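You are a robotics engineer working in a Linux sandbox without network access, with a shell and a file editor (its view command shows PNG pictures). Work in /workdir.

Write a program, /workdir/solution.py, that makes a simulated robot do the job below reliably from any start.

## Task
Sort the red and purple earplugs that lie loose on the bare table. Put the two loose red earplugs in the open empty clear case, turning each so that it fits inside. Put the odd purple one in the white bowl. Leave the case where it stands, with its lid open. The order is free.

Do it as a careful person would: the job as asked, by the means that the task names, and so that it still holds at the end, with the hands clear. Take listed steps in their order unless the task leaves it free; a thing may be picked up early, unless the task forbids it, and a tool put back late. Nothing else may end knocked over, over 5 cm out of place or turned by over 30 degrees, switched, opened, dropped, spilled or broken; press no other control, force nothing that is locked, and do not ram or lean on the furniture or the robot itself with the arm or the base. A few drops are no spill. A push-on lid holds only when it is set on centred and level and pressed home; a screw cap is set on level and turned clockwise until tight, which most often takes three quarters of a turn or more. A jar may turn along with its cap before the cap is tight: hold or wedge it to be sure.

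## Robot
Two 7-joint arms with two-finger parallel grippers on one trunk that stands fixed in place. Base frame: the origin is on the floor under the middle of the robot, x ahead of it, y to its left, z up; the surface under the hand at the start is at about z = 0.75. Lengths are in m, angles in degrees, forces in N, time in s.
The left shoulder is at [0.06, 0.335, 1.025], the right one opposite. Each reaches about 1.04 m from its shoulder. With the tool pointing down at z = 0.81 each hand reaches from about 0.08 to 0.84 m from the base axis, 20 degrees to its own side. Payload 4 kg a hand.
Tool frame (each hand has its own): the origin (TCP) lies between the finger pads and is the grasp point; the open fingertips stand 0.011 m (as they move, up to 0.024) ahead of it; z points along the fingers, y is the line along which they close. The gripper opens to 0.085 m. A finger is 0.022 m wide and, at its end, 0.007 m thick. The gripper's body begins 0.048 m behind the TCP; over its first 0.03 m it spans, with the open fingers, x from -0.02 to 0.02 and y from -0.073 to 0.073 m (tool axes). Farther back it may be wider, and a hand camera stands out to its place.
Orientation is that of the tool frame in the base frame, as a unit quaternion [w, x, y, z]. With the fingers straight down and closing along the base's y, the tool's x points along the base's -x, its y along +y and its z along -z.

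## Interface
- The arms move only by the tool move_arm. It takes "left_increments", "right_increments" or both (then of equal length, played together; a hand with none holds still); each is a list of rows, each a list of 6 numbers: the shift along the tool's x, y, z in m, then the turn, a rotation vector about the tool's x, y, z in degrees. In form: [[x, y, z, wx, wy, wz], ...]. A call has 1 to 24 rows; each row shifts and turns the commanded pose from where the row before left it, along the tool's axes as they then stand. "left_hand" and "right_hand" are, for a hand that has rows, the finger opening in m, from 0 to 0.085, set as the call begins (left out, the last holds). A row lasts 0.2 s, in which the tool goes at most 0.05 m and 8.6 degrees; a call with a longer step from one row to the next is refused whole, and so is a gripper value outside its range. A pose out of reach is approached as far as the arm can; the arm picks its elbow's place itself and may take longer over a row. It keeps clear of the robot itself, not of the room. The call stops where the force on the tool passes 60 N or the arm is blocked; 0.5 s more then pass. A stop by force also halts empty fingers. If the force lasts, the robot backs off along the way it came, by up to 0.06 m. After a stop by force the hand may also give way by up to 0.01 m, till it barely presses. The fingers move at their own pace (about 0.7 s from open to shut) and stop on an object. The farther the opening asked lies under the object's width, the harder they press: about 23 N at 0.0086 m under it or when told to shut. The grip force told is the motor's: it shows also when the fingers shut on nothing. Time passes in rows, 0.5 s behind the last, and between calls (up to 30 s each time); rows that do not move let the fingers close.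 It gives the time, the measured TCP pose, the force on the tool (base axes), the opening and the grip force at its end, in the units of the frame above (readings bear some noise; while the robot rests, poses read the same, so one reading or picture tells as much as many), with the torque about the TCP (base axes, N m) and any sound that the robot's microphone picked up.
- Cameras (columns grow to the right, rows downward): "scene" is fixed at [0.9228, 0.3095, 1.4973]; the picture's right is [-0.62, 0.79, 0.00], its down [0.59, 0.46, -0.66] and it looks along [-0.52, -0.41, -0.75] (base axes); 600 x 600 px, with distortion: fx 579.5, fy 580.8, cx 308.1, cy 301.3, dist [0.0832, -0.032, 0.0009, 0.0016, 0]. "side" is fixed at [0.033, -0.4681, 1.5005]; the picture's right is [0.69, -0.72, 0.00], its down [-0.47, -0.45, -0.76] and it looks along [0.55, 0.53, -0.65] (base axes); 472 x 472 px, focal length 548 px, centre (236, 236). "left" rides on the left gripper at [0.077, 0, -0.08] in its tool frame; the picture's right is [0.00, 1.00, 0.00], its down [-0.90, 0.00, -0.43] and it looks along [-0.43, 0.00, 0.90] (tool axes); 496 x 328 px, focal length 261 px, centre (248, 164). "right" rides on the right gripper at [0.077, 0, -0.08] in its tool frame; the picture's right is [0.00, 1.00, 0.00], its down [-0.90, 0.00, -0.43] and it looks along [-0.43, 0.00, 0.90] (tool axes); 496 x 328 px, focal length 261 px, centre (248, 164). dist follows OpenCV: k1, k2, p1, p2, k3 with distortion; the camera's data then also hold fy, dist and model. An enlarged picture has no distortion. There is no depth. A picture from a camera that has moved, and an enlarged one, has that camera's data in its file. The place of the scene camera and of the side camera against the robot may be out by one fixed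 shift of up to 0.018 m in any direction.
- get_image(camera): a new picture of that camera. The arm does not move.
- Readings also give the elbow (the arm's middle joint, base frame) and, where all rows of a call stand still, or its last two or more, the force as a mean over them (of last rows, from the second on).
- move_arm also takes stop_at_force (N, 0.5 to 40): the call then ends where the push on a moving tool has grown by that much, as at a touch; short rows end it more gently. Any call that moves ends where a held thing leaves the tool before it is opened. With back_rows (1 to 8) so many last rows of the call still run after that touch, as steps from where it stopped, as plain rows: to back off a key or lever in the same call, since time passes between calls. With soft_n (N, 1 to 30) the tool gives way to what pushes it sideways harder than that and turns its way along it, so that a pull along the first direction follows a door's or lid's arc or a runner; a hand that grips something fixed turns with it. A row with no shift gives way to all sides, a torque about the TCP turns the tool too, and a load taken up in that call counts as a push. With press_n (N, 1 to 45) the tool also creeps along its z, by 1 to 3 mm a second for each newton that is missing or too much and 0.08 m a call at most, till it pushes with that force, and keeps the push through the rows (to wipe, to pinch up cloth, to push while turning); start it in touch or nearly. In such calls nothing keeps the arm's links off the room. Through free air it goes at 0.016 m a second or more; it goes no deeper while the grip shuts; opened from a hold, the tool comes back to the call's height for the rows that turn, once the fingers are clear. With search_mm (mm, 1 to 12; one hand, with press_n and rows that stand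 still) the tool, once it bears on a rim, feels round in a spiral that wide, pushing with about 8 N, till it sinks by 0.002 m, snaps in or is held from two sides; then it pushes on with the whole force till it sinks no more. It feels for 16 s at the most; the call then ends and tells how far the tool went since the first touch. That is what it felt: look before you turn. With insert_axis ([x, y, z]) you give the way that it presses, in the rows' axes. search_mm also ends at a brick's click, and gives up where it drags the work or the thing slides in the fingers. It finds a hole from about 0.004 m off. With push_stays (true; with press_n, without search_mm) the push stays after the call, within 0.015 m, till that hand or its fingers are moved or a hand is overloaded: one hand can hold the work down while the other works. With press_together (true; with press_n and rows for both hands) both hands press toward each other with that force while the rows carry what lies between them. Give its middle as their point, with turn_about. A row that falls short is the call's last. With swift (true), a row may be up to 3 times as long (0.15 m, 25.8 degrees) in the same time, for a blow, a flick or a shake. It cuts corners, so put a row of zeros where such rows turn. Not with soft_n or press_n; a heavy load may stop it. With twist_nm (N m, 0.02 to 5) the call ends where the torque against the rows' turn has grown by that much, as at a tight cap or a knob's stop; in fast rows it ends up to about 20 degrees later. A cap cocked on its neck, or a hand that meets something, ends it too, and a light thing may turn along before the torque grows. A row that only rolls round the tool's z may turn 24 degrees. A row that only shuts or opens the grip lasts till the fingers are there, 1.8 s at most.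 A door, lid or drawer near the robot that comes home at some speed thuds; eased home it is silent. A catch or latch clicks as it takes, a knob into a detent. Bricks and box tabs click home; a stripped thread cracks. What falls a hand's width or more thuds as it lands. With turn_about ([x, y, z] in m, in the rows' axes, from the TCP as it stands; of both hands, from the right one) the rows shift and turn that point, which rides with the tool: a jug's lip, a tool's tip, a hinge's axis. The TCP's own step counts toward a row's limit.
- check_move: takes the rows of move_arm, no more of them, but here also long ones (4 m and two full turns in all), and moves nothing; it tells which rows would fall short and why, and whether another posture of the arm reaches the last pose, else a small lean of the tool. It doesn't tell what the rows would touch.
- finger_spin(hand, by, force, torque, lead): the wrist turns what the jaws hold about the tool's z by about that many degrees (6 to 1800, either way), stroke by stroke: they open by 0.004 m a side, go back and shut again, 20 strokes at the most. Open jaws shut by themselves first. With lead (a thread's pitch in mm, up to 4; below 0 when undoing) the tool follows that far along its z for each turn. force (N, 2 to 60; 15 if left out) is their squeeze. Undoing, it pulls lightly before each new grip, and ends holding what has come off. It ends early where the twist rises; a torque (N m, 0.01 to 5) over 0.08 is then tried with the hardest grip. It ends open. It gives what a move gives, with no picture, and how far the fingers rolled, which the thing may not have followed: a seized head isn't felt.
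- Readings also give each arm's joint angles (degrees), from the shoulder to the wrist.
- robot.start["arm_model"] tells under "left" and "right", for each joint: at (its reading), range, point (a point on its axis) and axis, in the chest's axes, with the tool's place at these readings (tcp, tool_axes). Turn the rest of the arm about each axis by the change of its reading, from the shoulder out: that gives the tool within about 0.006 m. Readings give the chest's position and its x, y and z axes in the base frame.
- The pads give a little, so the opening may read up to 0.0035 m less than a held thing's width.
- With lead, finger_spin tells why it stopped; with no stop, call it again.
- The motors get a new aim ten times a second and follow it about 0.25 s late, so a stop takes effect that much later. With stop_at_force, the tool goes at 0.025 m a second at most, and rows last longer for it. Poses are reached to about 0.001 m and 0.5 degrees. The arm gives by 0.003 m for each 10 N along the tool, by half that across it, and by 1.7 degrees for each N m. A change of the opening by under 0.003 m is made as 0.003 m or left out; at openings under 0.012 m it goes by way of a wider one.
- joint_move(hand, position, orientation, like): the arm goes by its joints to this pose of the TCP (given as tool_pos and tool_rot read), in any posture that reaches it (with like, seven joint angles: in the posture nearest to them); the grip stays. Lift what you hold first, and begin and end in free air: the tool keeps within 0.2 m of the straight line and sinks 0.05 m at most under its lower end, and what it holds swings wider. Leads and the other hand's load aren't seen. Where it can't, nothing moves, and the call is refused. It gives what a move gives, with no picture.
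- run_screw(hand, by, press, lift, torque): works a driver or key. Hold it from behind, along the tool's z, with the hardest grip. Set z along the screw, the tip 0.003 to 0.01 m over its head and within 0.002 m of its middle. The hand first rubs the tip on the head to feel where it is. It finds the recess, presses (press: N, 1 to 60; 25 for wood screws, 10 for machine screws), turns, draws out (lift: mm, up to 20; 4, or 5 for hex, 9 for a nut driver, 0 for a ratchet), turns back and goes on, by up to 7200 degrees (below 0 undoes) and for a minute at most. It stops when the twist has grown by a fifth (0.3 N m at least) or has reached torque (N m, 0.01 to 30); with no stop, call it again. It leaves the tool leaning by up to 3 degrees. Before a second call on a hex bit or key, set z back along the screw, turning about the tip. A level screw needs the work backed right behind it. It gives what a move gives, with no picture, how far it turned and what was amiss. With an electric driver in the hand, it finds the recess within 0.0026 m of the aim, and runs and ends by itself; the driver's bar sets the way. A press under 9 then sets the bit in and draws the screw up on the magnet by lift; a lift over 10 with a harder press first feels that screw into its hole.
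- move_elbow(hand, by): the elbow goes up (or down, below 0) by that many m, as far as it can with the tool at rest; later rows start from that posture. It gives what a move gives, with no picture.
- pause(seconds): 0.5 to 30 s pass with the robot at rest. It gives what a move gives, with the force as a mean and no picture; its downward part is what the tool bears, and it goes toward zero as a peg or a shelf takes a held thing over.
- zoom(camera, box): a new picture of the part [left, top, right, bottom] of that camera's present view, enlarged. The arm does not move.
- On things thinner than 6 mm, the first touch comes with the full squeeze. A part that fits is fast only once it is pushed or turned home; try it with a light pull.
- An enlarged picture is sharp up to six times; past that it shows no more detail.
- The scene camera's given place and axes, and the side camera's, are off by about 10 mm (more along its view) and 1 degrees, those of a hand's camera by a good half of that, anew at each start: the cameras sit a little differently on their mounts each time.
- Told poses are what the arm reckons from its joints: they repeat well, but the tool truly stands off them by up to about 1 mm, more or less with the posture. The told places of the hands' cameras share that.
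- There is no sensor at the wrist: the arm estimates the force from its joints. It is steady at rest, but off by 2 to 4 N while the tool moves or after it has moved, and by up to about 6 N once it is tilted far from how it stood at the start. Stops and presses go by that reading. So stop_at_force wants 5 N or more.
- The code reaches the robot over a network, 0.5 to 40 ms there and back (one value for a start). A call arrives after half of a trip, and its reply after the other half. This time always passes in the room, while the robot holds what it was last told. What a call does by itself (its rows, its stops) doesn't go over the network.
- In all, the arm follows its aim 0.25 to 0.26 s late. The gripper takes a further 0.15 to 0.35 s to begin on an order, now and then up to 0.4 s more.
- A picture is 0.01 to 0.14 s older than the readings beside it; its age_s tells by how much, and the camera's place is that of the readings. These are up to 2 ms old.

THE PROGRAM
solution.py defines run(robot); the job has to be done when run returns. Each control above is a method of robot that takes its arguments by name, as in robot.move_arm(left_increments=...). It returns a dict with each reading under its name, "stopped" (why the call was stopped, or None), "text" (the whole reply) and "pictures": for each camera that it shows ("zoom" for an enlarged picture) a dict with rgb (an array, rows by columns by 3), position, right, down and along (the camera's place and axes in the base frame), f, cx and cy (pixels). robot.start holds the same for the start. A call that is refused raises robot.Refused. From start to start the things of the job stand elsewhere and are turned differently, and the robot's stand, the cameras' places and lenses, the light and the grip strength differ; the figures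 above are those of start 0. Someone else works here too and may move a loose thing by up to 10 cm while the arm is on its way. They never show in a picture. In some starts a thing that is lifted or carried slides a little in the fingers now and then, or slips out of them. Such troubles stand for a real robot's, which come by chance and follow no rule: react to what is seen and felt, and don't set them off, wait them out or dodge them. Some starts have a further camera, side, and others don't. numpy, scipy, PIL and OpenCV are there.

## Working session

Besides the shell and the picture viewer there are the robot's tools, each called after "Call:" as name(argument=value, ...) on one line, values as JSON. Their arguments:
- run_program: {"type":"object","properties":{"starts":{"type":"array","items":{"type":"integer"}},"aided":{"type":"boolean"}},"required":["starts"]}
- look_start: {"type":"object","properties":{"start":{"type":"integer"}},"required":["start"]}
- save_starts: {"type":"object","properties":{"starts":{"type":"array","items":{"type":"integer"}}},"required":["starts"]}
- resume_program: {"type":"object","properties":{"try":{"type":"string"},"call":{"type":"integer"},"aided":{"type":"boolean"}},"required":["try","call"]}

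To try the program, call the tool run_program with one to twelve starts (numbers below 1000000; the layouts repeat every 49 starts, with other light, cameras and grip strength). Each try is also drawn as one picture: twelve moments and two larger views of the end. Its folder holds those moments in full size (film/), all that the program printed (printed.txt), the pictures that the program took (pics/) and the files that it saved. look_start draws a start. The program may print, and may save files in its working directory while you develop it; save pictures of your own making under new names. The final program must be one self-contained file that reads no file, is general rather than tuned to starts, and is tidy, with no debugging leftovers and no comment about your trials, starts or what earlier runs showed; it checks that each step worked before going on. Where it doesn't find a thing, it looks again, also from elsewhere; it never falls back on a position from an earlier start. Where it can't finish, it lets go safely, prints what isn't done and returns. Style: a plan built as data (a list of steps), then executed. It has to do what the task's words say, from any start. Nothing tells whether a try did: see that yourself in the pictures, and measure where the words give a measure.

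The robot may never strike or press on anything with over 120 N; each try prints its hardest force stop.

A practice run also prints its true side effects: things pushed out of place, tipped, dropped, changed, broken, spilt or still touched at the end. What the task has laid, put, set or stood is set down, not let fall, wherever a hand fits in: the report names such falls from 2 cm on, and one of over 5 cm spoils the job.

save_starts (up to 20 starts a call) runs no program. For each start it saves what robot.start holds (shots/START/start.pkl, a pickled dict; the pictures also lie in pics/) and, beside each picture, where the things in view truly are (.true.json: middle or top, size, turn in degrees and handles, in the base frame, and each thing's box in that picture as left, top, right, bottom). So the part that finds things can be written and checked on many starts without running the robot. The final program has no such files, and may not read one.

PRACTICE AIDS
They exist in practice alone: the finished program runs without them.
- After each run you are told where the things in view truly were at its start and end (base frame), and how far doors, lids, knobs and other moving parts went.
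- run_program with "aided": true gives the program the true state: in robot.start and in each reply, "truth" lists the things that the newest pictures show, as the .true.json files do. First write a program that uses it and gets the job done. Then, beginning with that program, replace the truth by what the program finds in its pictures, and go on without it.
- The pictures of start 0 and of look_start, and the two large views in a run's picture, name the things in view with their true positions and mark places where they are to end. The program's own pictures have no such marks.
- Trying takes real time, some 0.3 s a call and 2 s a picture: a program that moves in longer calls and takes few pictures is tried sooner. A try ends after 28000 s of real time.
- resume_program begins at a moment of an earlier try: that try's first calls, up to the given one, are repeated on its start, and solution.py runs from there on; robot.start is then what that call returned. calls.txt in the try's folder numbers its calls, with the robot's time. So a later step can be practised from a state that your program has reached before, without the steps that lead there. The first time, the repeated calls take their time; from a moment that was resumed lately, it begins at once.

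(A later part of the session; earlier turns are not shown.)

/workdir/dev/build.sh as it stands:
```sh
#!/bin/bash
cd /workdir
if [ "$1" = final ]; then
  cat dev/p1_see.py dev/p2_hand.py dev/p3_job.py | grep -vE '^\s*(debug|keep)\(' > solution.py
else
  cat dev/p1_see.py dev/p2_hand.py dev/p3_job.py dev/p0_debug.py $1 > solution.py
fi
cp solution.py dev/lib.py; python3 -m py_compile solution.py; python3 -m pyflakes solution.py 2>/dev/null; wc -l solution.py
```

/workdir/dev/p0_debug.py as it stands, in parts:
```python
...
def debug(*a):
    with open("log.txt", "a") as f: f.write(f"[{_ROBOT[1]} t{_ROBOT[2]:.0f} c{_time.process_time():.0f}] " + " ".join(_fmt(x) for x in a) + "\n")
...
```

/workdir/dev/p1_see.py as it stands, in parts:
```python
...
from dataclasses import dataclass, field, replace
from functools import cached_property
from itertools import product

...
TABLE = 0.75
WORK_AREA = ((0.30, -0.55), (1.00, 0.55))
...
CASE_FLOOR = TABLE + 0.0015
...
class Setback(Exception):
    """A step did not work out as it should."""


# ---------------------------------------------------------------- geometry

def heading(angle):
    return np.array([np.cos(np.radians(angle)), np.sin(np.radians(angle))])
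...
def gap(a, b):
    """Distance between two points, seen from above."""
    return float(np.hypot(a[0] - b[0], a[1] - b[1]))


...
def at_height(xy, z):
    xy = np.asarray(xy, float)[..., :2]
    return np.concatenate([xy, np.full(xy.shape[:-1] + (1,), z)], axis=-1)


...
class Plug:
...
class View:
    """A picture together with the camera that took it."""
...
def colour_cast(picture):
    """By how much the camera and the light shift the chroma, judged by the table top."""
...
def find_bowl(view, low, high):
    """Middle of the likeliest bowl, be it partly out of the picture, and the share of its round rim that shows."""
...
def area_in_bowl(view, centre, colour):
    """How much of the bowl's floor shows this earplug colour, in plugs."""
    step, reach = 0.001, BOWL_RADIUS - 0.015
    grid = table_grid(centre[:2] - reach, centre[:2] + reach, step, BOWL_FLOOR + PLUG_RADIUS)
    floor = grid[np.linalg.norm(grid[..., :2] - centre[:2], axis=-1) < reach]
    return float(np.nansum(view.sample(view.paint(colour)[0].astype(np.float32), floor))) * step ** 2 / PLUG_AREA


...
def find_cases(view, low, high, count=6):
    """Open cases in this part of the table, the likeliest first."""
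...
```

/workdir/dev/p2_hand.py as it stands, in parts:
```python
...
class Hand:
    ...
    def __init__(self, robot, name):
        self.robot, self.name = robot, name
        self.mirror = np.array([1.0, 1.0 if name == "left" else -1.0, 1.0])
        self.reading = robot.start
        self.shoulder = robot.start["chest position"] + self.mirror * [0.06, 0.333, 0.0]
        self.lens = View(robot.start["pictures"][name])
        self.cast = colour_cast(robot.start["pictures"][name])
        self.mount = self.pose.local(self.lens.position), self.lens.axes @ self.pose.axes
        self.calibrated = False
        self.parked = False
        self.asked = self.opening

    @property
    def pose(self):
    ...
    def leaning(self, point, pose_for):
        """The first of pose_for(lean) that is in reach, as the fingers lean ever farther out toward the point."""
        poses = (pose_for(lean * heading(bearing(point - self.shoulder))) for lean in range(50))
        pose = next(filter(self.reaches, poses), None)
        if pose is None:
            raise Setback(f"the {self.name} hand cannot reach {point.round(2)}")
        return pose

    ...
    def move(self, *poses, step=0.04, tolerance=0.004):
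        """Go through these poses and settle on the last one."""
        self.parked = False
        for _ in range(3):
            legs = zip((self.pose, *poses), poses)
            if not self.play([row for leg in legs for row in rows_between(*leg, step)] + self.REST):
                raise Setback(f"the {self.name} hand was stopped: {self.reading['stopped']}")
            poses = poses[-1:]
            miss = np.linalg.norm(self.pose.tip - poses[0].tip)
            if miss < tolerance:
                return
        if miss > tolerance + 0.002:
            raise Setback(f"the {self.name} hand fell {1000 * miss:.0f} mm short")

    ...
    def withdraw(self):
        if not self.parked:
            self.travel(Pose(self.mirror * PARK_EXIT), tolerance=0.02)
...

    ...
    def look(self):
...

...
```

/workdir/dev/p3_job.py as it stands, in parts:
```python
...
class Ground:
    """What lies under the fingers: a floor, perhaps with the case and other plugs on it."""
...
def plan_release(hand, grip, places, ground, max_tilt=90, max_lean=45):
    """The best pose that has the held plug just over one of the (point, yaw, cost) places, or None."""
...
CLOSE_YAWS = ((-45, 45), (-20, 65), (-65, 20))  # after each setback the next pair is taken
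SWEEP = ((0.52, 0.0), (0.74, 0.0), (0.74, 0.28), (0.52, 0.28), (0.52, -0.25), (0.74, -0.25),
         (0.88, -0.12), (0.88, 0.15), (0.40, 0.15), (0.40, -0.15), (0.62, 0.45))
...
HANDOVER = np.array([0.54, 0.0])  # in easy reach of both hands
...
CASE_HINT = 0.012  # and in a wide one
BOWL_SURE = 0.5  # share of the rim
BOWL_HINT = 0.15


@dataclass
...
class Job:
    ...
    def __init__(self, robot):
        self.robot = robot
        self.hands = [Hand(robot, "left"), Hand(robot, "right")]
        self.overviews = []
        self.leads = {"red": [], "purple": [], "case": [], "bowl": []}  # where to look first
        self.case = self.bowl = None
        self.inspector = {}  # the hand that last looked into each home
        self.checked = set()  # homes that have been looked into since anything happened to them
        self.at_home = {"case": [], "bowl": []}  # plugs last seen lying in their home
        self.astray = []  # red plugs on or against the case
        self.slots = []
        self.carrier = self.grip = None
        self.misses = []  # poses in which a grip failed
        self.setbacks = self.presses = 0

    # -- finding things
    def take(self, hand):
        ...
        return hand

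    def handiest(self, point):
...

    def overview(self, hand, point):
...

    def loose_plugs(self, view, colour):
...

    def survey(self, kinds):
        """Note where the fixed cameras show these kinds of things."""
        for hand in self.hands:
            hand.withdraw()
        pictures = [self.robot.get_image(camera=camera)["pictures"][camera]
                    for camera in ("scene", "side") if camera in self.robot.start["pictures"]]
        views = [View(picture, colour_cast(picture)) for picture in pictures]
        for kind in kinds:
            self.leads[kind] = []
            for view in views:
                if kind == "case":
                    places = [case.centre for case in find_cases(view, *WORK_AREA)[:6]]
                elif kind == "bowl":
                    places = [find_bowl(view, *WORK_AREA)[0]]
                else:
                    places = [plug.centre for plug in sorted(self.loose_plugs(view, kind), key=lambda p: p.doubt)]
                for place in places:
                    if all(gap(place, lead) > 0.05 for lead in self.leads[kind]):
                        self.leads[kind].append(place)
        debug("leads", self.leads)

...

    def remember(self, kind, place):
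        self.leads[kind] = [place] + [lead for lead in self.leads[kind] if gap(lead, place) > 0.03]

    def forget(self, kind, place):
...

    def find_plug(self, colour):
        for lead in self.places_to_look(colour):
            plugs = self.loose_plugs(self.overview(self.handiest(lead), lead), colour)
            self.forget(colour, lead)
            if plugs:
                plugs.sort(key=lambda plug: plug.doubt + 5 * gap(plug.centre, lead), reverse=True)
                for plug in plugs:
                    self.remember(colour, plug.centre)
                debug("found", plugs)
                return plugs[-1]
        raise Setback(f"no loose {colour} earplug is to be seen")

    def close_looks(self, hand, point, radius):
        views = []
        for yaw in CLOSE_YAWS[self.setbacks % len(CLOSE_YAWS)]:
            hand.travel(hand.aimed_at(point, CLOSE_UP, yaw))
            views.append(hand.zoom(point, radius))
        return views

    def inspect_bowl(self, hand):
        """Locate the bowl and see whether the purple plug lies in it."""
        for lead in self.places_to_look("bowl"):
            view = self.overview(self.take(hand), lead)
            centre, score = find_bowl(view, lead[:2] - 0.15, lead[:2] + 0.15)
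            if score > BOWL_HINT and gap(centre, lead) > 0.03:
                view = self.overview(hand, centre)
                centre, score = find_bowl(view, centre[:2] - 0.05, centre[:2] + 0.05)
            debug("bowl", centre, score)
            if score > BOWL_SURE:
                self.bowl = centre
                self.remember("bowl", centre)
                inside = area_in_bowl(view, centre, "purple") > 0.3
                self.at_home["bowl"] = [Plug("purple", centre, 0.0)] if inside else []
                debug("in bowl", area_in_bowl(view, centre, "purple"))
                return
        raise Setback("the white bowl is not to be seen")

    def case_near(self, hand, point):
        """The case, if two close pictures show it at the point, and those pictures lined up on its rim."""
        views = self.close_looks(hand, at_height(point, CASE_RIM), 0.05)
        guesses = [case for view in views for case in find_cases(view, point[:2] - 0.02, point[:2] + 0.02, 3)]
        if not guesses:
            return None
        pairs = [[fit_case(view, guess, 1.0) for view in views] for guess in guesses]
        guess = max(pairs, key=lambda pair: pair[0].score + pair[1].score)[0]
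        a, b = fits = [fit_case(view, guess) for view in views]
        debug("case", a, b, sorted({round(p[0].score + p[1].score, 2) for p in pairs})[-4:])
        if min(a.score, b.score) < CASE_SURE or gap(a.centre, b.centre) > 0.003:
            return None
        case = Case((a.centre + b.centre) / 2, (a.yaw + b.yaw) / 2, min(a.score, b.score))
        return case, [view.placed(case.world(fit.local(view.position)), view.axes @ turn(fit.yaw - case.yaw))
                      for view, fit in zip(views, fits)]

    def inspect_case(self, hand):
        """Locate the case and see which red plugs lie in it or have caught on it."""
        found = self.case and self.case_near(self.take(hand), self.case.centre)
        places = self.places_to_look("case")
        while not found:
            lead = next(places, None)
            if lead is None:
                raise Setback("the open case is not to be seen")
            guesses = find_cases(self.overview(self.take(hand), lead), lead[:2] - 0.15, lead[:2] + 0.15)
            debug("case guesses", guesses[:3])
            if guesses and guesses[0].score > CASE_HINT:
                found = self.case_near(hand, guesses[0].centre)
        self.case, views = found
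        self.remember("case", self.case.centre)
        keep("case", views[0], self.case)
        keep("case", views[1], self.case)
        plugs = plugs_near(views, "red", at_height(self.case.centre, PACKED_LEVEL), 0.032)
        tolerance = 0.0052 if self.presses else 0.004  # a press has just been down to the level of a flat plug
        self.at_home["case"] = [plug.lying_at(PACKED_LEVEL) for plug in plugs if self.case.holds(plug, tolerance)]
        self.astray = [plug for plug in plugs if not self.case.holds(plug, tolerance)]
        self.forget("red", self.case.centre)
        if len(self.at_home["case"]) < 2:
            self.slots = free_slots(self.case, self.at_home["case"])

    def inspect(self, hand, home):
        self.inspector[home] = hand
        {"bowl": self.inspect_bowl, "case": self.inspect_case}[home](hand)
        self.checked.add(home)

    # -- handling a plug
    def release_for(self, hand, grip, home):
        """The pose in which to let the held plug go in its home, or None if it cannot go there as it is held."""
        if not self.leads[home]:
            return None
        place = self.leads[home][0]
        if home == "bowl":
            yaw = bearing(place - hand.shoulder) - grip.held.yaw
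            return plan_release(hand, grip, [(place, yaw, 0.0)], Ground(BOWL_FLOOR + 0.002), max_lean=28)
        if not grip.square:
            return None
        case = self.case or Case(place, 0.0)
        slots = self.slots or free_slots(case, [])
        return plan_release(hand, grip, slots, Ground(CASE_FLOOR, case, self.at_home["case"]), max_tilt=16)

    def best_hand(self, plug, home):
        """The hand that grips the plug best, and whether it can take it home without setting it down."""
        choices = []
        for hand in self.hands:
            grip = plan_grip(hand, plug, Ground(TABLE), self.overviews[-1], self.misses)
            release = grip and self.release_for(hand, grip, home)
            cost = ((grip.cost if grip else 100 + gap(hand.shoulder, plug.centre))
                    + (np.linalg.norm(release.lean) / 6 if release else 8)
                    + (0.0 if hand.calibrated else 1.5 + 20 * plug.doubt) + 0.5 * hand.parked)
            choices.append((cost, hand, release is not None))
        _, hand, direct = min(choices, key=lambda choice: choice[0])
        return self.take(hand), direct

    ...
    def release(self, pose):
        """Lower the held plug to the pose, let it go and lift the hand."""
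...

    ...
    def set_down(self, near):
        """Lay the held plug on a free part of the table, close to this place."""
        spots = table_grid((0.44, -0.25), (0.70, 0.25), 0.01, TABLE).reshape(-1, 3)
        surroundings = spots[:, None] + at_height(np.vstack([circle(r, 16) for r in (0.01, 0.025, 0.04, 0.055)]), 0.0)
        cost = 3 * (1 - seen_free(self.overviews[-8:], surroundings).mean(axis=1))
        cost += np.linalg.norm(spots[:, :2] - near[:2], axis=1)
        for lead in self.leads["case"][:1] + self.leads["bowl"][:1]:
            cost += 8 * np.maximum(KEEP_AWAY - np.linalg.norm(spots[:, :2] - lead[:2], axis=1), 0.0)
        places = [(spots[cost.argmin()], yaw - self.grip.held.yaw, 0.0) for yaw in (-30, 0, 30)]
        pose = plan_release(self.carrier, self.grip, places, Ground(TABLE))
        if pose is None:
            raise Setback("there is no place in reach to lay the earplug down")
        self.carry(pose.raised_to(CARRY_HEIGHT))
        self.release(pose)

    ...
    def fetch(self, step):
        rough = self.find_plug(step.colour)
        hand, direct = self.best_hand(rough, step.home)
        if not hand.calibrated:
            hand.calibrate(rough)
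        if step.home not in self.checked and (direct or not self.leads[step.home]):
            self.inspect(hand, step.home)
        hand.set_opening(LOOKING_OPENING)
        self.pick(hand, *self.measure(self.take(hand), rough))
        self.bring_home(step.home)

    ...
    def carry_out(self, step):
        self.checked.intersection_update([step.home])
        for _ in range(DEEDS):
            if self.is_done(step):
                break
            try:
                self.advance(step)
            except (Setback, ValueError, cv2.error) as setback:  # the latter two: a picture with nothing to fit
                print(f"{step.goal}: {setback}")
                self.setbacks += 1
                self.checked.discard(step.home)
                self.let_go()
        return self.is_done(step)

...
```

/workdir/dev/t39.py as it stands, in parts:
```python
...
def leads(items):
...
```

```bash
cd /workdir; for i in 1_see 2_hand 3_job; do cp dev/p$i.py dev/v3_p$i.py; done; python3 - <<'E'
def edit(p,pairs):
    s=open(p).read()
    for a,b in pairs:
        if isinstance(a,tuple):
            i=s.index(a[0]); j=s.index(a[1],i); s=s[:i]+b+s[j:]
        else:
            assert s.count(a)==1,(a,s.count(a)); s=s.replace(a,b)
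    open(p,'w').write(s)
edit('dev/p1_see.py',[
('from functools import cached_property\n','from functools import cached_property, partial\n'),
('''    """A step did not work out as it should."""
''','''    """A step did not work out as it should."""


class OutOfReach(Setback):
    """A hand cannot get where it should go."""
''')])
edit('dev/p2_hand.py',[
('raise Setback(f"the {self.name} hand cannot reach {point.round(2)}")','raise OutOfReach(f"the {self.name} hand cannot reach {point.round(2)}")'),
('raise Setback(f"the {self.name} hand fell','raise OutOfReach(f"the {self.name} hand fell'),
('''        self.parked = False
        self.asked = self.opening
''','''        self.parked = False
        self.setbacks = 0
        self.asked = self.opening
''')])
edit('dev/p3_job.py',[
('''        self.setbacks = self.presses = 0
''','''        self.presses = 0  # on the plug that was last put in the case
        self.handovers = 0  # in the present step
'''),
('''        self.inspector = {}  # the hand that last looked into each home''','''        self.inspector = {}  # the hand that last saw into each home'''),
(('    def survey(self, kinds):','    def remember(self, kind, place):'),'''    def sightings(self, view, kind):
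        """(place, merit) of what could be this kind of thing in a picture of the whole table."""
        if kind == "case":
            return [(case.centre, case.score) for case in find_cases(view, *WORK_AREA)[:8]]
        if kind == "bowl":
            return [find_bowl(view, *WORK_AREA)]
        return [(plug.centre, -plug.doubt) for plug in self.loose_plugs(view, kind)]

    def survey(self, kinds):
        """Note where the fixed cameras show these kinds of things."""
        for hand in self.hands:
            hand.withdraw()
        pictures = [self.robot.get_image(camera=camera)["pictures"][camera]
                    for camera in ("scene", "side") if camera in self.robot.start["pictures"]]
        views = [View(picture, colour_cast(picture)) for picture in pictures]
        for kind in kinds:
            sightings = [sighting for view in views for sighting in self.sightings(view, kind)]
            self.leads[kind] = []
            for place, _ in sorted(sightings, key=lambda sighting: -sighting[1]):
                if all(gap(place, lead) > 0.05 for lead in self.leads[kind]):
                    self.leads[kind].append(place)
        debug("leads", self.leads)

    def places_to_look(self, kind):
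        """Where the thing was last seen, then where the fixed cameras see it, then all over the table."""
        yield from list(self.leads[kind])
        self.survey([kind])
        yield from list(self.leads[kind])
        yield from (at_height(place, TABLE) for place in SWEEP)

    def search(self, kind, look):
        """The first find of look(place), as it is tried at one place after the other."""
        for place in self.places_to_look(kind):
            self.forget(kind, place)
            with suppress(OutOfReach):
                found = look(place)
                if found:
                    return found
        raise Setback(f"the {NAMES[kind]} is not to be seen")

'''),
(('    def find_plug(self, colour):','    def close_looks('),'''    def plug_near(self, colour, lead):
        """The likeliest loose plug in this colour that a wide look at the lead shows, or None."""
        plugs = self.loose_plugs(self.overview(self.handiest(lead), lead), colour)
        plugs.sort(key=lambda plug: plug.doubt + 5 * gap(plug.centre, lead), reverse=True)
        for plug in plugs:
            self.remember(colour, plug.centre)
        debug("found", plugs)
        return plugs[-1] if plugs else None

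'''),
('CLOSE_YAWS[self.setbacks % len(CLOSE_YAWS)]','CLOSE_YAWS[hand.setbacks % len(CLOSE_YAWS)]'),
(('    def inspect_bowl(self, hand):','        """The case, if two close pictures'),'''    def bowl_near(self, hand, lead):
        """The bowl's middle and a picture of it from above, if a wide look at the lead shows it."""
        view = self.overview(self.take(hand), lead)
        centre, score = find_bowl(view, lead[:2] - 0.15, lead[:2] + 0.15)
        if score > BOWL_HINT and gap(centre, lead) > 0.03:
            view = self.overview(hand, centre)
            centre, score = find_bowl(view, centre[:2] - 0.05, centre[:2] + 0.05)
        debug("bowl", centre, score)
        return (centre, view) if score > BOWL_SURE else None

    def inspect_bowl(self, hand):
        """Locate the bowl and see whether the purple plug lies in it."""
        self.bowl, view = self.search("bowl", partial(self.bowl_near, hand))
        self.remember("bowl", self.bowl)
        debug("in bowl", area_in_bowl(view, self.bowl, "purple"))
        inside = area_in_bowl(view, self.bowl, "purple") > 0.3
        self.at_home["bowl"] = [Plug("purple", self.bowl, 0.0)] if inside else []

    def case_at(self, hand, point):
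'''),
(('    def inspect_case(self, hand):','        self.remember("case", self.case.centre)'),'''    def case_near(self, hand, lead):
        """The same, for the likeliest rim that a wide look at the lead shows."""
        guesses = find_cases(self.overview(self.take(hand), lead), lead[:2] - 0.15, lead[:2] + 0.15)
        debug("case guesses", guesses[:3])
        return self.case_at(hand, guesses[0].centre) if guesses and guesses[0].score > CASE_HINT else None

    def inspect_case(self, hand):
        """Locate the case and see which red plugs lie in it or have caught on it."""
        found = self.case and self.case_at(self.take(hand), self.case.centre)
        self.case, views = found or self.search("case", partial(self.case_near, hand))
'''),
('''        self.inspector[home] = hand
        {"bowl": self.inspect_bowl, "case": self.inspect_case}[home](hand)
''','''        {"bowl": self.inspect_bowl, "case": self.inspect_case}[home](hand)
        self.inspector[home] = hand
'''),
('''        return plan_release(hand, grip, slots, Ground(CASE_FLOOR, case, self.at_home["case"]), max_tilt=16)
''','''        max_tilt = 8 + 8 * max(1, self.handovers)
        return plan_release(hand, grip, slots, Ground(CASE_FLOOR, case, self.at_home["case"]), max_tilt)
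'''),
('''(np.linalg.norm(release.lean) / 6 if release else 8)
                    + (0.0 if hand.calibrated else 1.5 + 20 * plug.doubt) + 0.5 * hand.parked)''',
'''(np.linalg.norm(release.lean) / 6 if release else 8 * 2 ** self.handovers)
                    + (0.0 if hand.calibrated else 1.5 + 20 * plug.doubt) + 0.5 * (hand.parked + hand.setbacks ** 2))'''),
('''        if pose is None:
            self.set_down(HANDOVER)
''','''        if pose is None:
            self.handovers += 1
            self.set_down(HANDOVER)
'''),
('rough = self.find_plug(step.colour)','rough = self.search(step.colour, partial(self.plug_near, step.colour))'),
('(direct or not self.leads[step.home])','(direct or self.handovers)'),
('''        self.checked.intersection_update([step.home])
''','''        self.checked.intersection_update([step.home])
        self.handovers = 0
'''),
('''                self.setbacks += 1
''','''                for hand in self.hands:
                    hand.setbacks += not hand.parked
'''),
('''BOWL_HINT = 0.15
''','''BOWL_HINT = 0.15
NAMES = {"red": "loose red earplug", "purple": "purple earplug", "case": "open case", "bowl": "white bowl"}
'''),
])
E
dev/build.sh final; python3 dev/lint.py; dev/build.sh; sed -n '/# -- finding things/,/# -- handling a plug/p' dev/p3_job.py
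```

```text
1361 solution.py
1418 solution.py
    # -- finding things

    def take(self, hand):
        for other in self.hands:
            if other is not hand:
                other.withdraw()
        return hand

    def handiest(self, point):
        return self.take(min(self.hands, key=lambda hand: gap(hand.shoulder, point) + 0.12 * hand.parked))

    def overview(self, hand, point):
        hand.travel(hand.aimed_at(at_height(point, TABLE), OVERVIEW), tolerance=0.01)
        self.overviews.append(hand.look())
        return self.overviews[-1]

    def loose_plugs(self, view, colour):
        return [plug for plug, _ in find_plugs(view, colour) if plug.doubt < 2
                and all(gap(plug.centre, packed.centre) > 0.02 for packed in self.at_home["case"])]

    def sightings(self, view, kind):
        """(place, merit) of what could be this kind of thing in a picture of the whole table."""
        if kind == "case":
            return [(case.centre, case.score) for case in find_cases(view, *WORK_AREA)[:8]]
        if kind == "bowl":
            return [find_bowl(view, *WORK_AREA)]
        return [(plug.centre, -plug.doubt) for plug in self.loose_plugs(view, kind)]

    def survey(self, kinds):
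        """Note where the fixed cameras show these kinds of things."""
        for hand in self.hands:
            hand.withdraw()
        pictures = [self.robot.get_image(camera=camera)["pictures"][camera]
                    for camera in ("scene", "side") if camera in self.robot.start["pictures"]]
        views = [View(picture, colour_cast(picture)) for picture in pictures]
        for kind in kinds:
            sightings = [sighting for view in views for sighting in self.sightings(view, kind)]
            self.leads[kind] = []
            for place, _ in sorted(sightings, key=lambda sighting: -sighting[1]):
                if all(gap(place, lead) > 0.05 for lead in self.leads[kind]):
                    self.leads[kind].append(place)
        debug("leads", self.leads)

    def places_to_look(self, kind):
        """Where the thing was last seen, then where the fixed cameras see it, then all over the table."""
        yield from list(self.leads[kind])
        self.survey([kind])
        yield from list(self.leads[kind])
        yield from (at_height(place, TABLE) for place in SWEEP)

    def search(self, kind, look):
        """The first find of look(place), as it is tried at one place after the other."""
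        for place in self.places_to_look(kind):
            self.forget(kind, place)
            with suppress(OutOfReach):
                found = look(place)
                if found:
                    return found
        raise Setback(f"the {NAMES[kind]} is not to be seen")

    def remember(self, kind, place):
        self.leads[kind] = [place] + [lead for lead in self.leads[kind] if gap(lead, place) > 0.03]

    def forget(self, kind, place):
        self.leads[kind] = [lead for lead in self.leads[kind] if gap(lead, place) > 0.03]

    def plug_near(self, colour, lead):
        """The likeliest loose plug in this colour that a wide look at the lead shows, or None."""
        plugs = self.loose_plugs(self.overview(self.handiest(lead), lead), colour)
        plugs.sort(key=lambda plug: plug.doubt + 5 * gap(plug.centre, lead), reverse=True)
        for plug in plugs:
            self.remember(colour, plug.centre)
        debug("found", plugs)
        return plugs[-1] if plugs else None

    def close_looks(self, hand, point, radius):
        views = []
        for yaw in CLOSE_YAWS[hand.setbacks % len(CLOSE_YAWS)]:
            hand.travel(hand.aimed_at(point, CLOSE_UP, yaw))
            views.append(hand.zoom(point, radius))
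        return views

    def bowl_near(self, hand, lead):
        """The bowl's middle and a picture of it from above, if a wide look at the lead shows it."""
        view = self.overview(self.take(hand), lead)
        centre, score = find_bowl(view, lead[:2] - 0.15, lead[:2] + 0.15)
        if score > BOWL_HINT and gap(centre, lead) > 0.03:
            view = self.overview(hand, centre)
            centre, score = find_bowl(view, centre[:2] - 0.05, centre[:2] + 0.05)
        debug("bowl", centre, score)
        return (centre, view) if score > BOWL_SURE else None

    def inspect_bowl(self, hand):
        """Locate the bowl and see whether the purple plug lies in it."""
        self.bowl, view = self.search("bowl", partial(self.bowl_near, hand))
        self.remember("bowl", self.bowl)
        debug("in bowl", area_in_bowl(view, self.bowl, "purple"))
        inside = area_in_bowl(view, self.bowl, "purple") > 0.3
        self.at_home["bowl"] = [Plug("purple", self.bowl, 0.0)] if inside else []

    def case_at(self, hand, point):
        """The case, if two close pictures show it at the point, and those pictures lined up on its rim."""
        views = self.close_looks(hand, at_height(point, CASE_RIM), 0.05)
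        guesses = [case for view in views for case in find_cases(view, point[:2] - 0.02, point[:2] + 0.02, 3)]
        if not guesses:
            return None
        pairs = [[fit_case(view, guess, 1.0) for view in views] for guess in guesses]
        guess = max(pairs, key=lambda pair: pair[0].score + pair[1].score)[0]
        a, b = fits = [fit_case(view, guess) for view in views]
        debug("case", a, b, sorted({round(p[0].score + p[1].score, 2) for p in pairs})[-4:])
        if min(a.score, b.score) < CASE_SURE or gap(a.centre, b.centre) > 0.003:
            return None
        case = Case((a.centre + b.centre) / 2, (a.yaw + b.yaw) / 2, min(a.score, b.score))
        return case, [view.placed(case.world(fit.local(view.position)), view.axes @ turn(fit.yaw - case.yaw))
                      for view, fit in zip(views, fits)]

    def case_near(self, hand, lead):
        """The same, for the likeliest rim that a wide look at the lead shows."""
        guesses = find_cases(self.overview(self.take(hand), lead), lead[:2] - 0.15, lead[:2] + 0.15)
        debug("case guesses", guesses[:3])
        return self.case_at(hand, guesses[0].centre) if guesses and guesses[0].score > CASE_HINT else None

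    def inspect_case(self, hand):
        """Locate the case and see which red plugs lie in it or have caught on it."""
        found = self.case and self.case_at(self.take(hand), self.case.centre)
        self.case, views = found or self.search("case", partial(self.case_near, hand))
        self.remember("case", self.case.centre)
        keep("case", views[0], self.case)
        keep("case", views[1], self.case)
        plugs = plugs_near(views, "red", at_height(self.case.centre, PACKED_LEVEL), 0.032)
        tolerance = 0.0052 if self.presses else 0.004  # a press has just been down to the level of a flat plug
        self.at_home["case"] = [plug.lying_at(PACKED_LEVEL) for plug in plugs if self.case.holds(plug, tolerance)]
        self.astray = [plug for plug in plugs if not self.case.holds(plug, tolerance)]
        self.forget("red", self.case.centre)
        if len(self.at_home["case"]) < 2:
            self.slots = free_slots(self.case, self.at_home["case"])

    def inspect(self, hand, home):
        {"bowl": self.inspect_bowl, "case": self.inspect_case}[home](hand)
        self.inspector[home] = hand
        self.checked.add(home)

    # -- handling a plug
```

```bash
cd /workdir && ls dev && cat dev/build.sh && wc -l dev/p*.py solution.py
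```

```text
a.png
b.png
base.py
build.sh
col.py
collect.py
collect2.py
data.py
final_v1.py
final_v3.py
flog.sh
g1.py
hands.png
held.py
incase.pkl
lib.py
lib_v2.py
lint.py
m.png
m2.py
mkfault.py
montage.py
o.png
old
p0_debug.py
p1_see.py
p1_v2.py
p2_hand.py
p2_v2.py
p3_job.py
p3_v2.py
replay.py
scene0.png
scene1.png
scene2.png
scene3.png
scene4.png
t1.py
t10.py
t10b.py
t11.py
t12.py
t13.py
t14.py
t15.py
t2.py
t20.py
t21.pkl
t21.py
t22.py
t23.py
t24.pkl
t24.py
t25.py
t26.py
t27.py
t28.pkl
t28.py
t29.pkl
t29.py
t3.py
t30.py
t31.pkl
t31.py
t32.pkl
t32.py
t33.py
t34.py
t35.pkl
t35.py
t36.py
t37.py
t38.pkl
t38.py
t39.py
t4.py
t5.py
t6.py
t7.py
t8.py
t9.py
tile.py
tr.py
v.py
v3_p1_see.py
v3_p2_hand.py
v3_p3_job.py
x1.py
x_fault.py
#!/bin/bash
cd /workdir
if [ "$1" = final ]; then
  cat dev/p1_see.py dev/p2_hand.py dev/p3_job.py | grep -vE '^\s*(debug|keep)\(' > solution.py
else
  cat dev/p1_see.py dev/p2_hand.py dev/p3_job.py dev/p0_debug.py $1 > solution.py
fi
cp solution.py dev/lib.py; python3 -m py_compile solution.py; python3 -m pyflakes solution.py 2>/dev/null; wc -l solution.py
    35 dev/p0_debug.py
   505 dev/p1_see.py
   473 dev/p1_v2.py
   239 dev/p2_hand.py
   237 dev/p2_v2.py
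   639 dev/p3_job.py
   626 dev/p3_v2.py
  1418 solution.py
  4172 total
```

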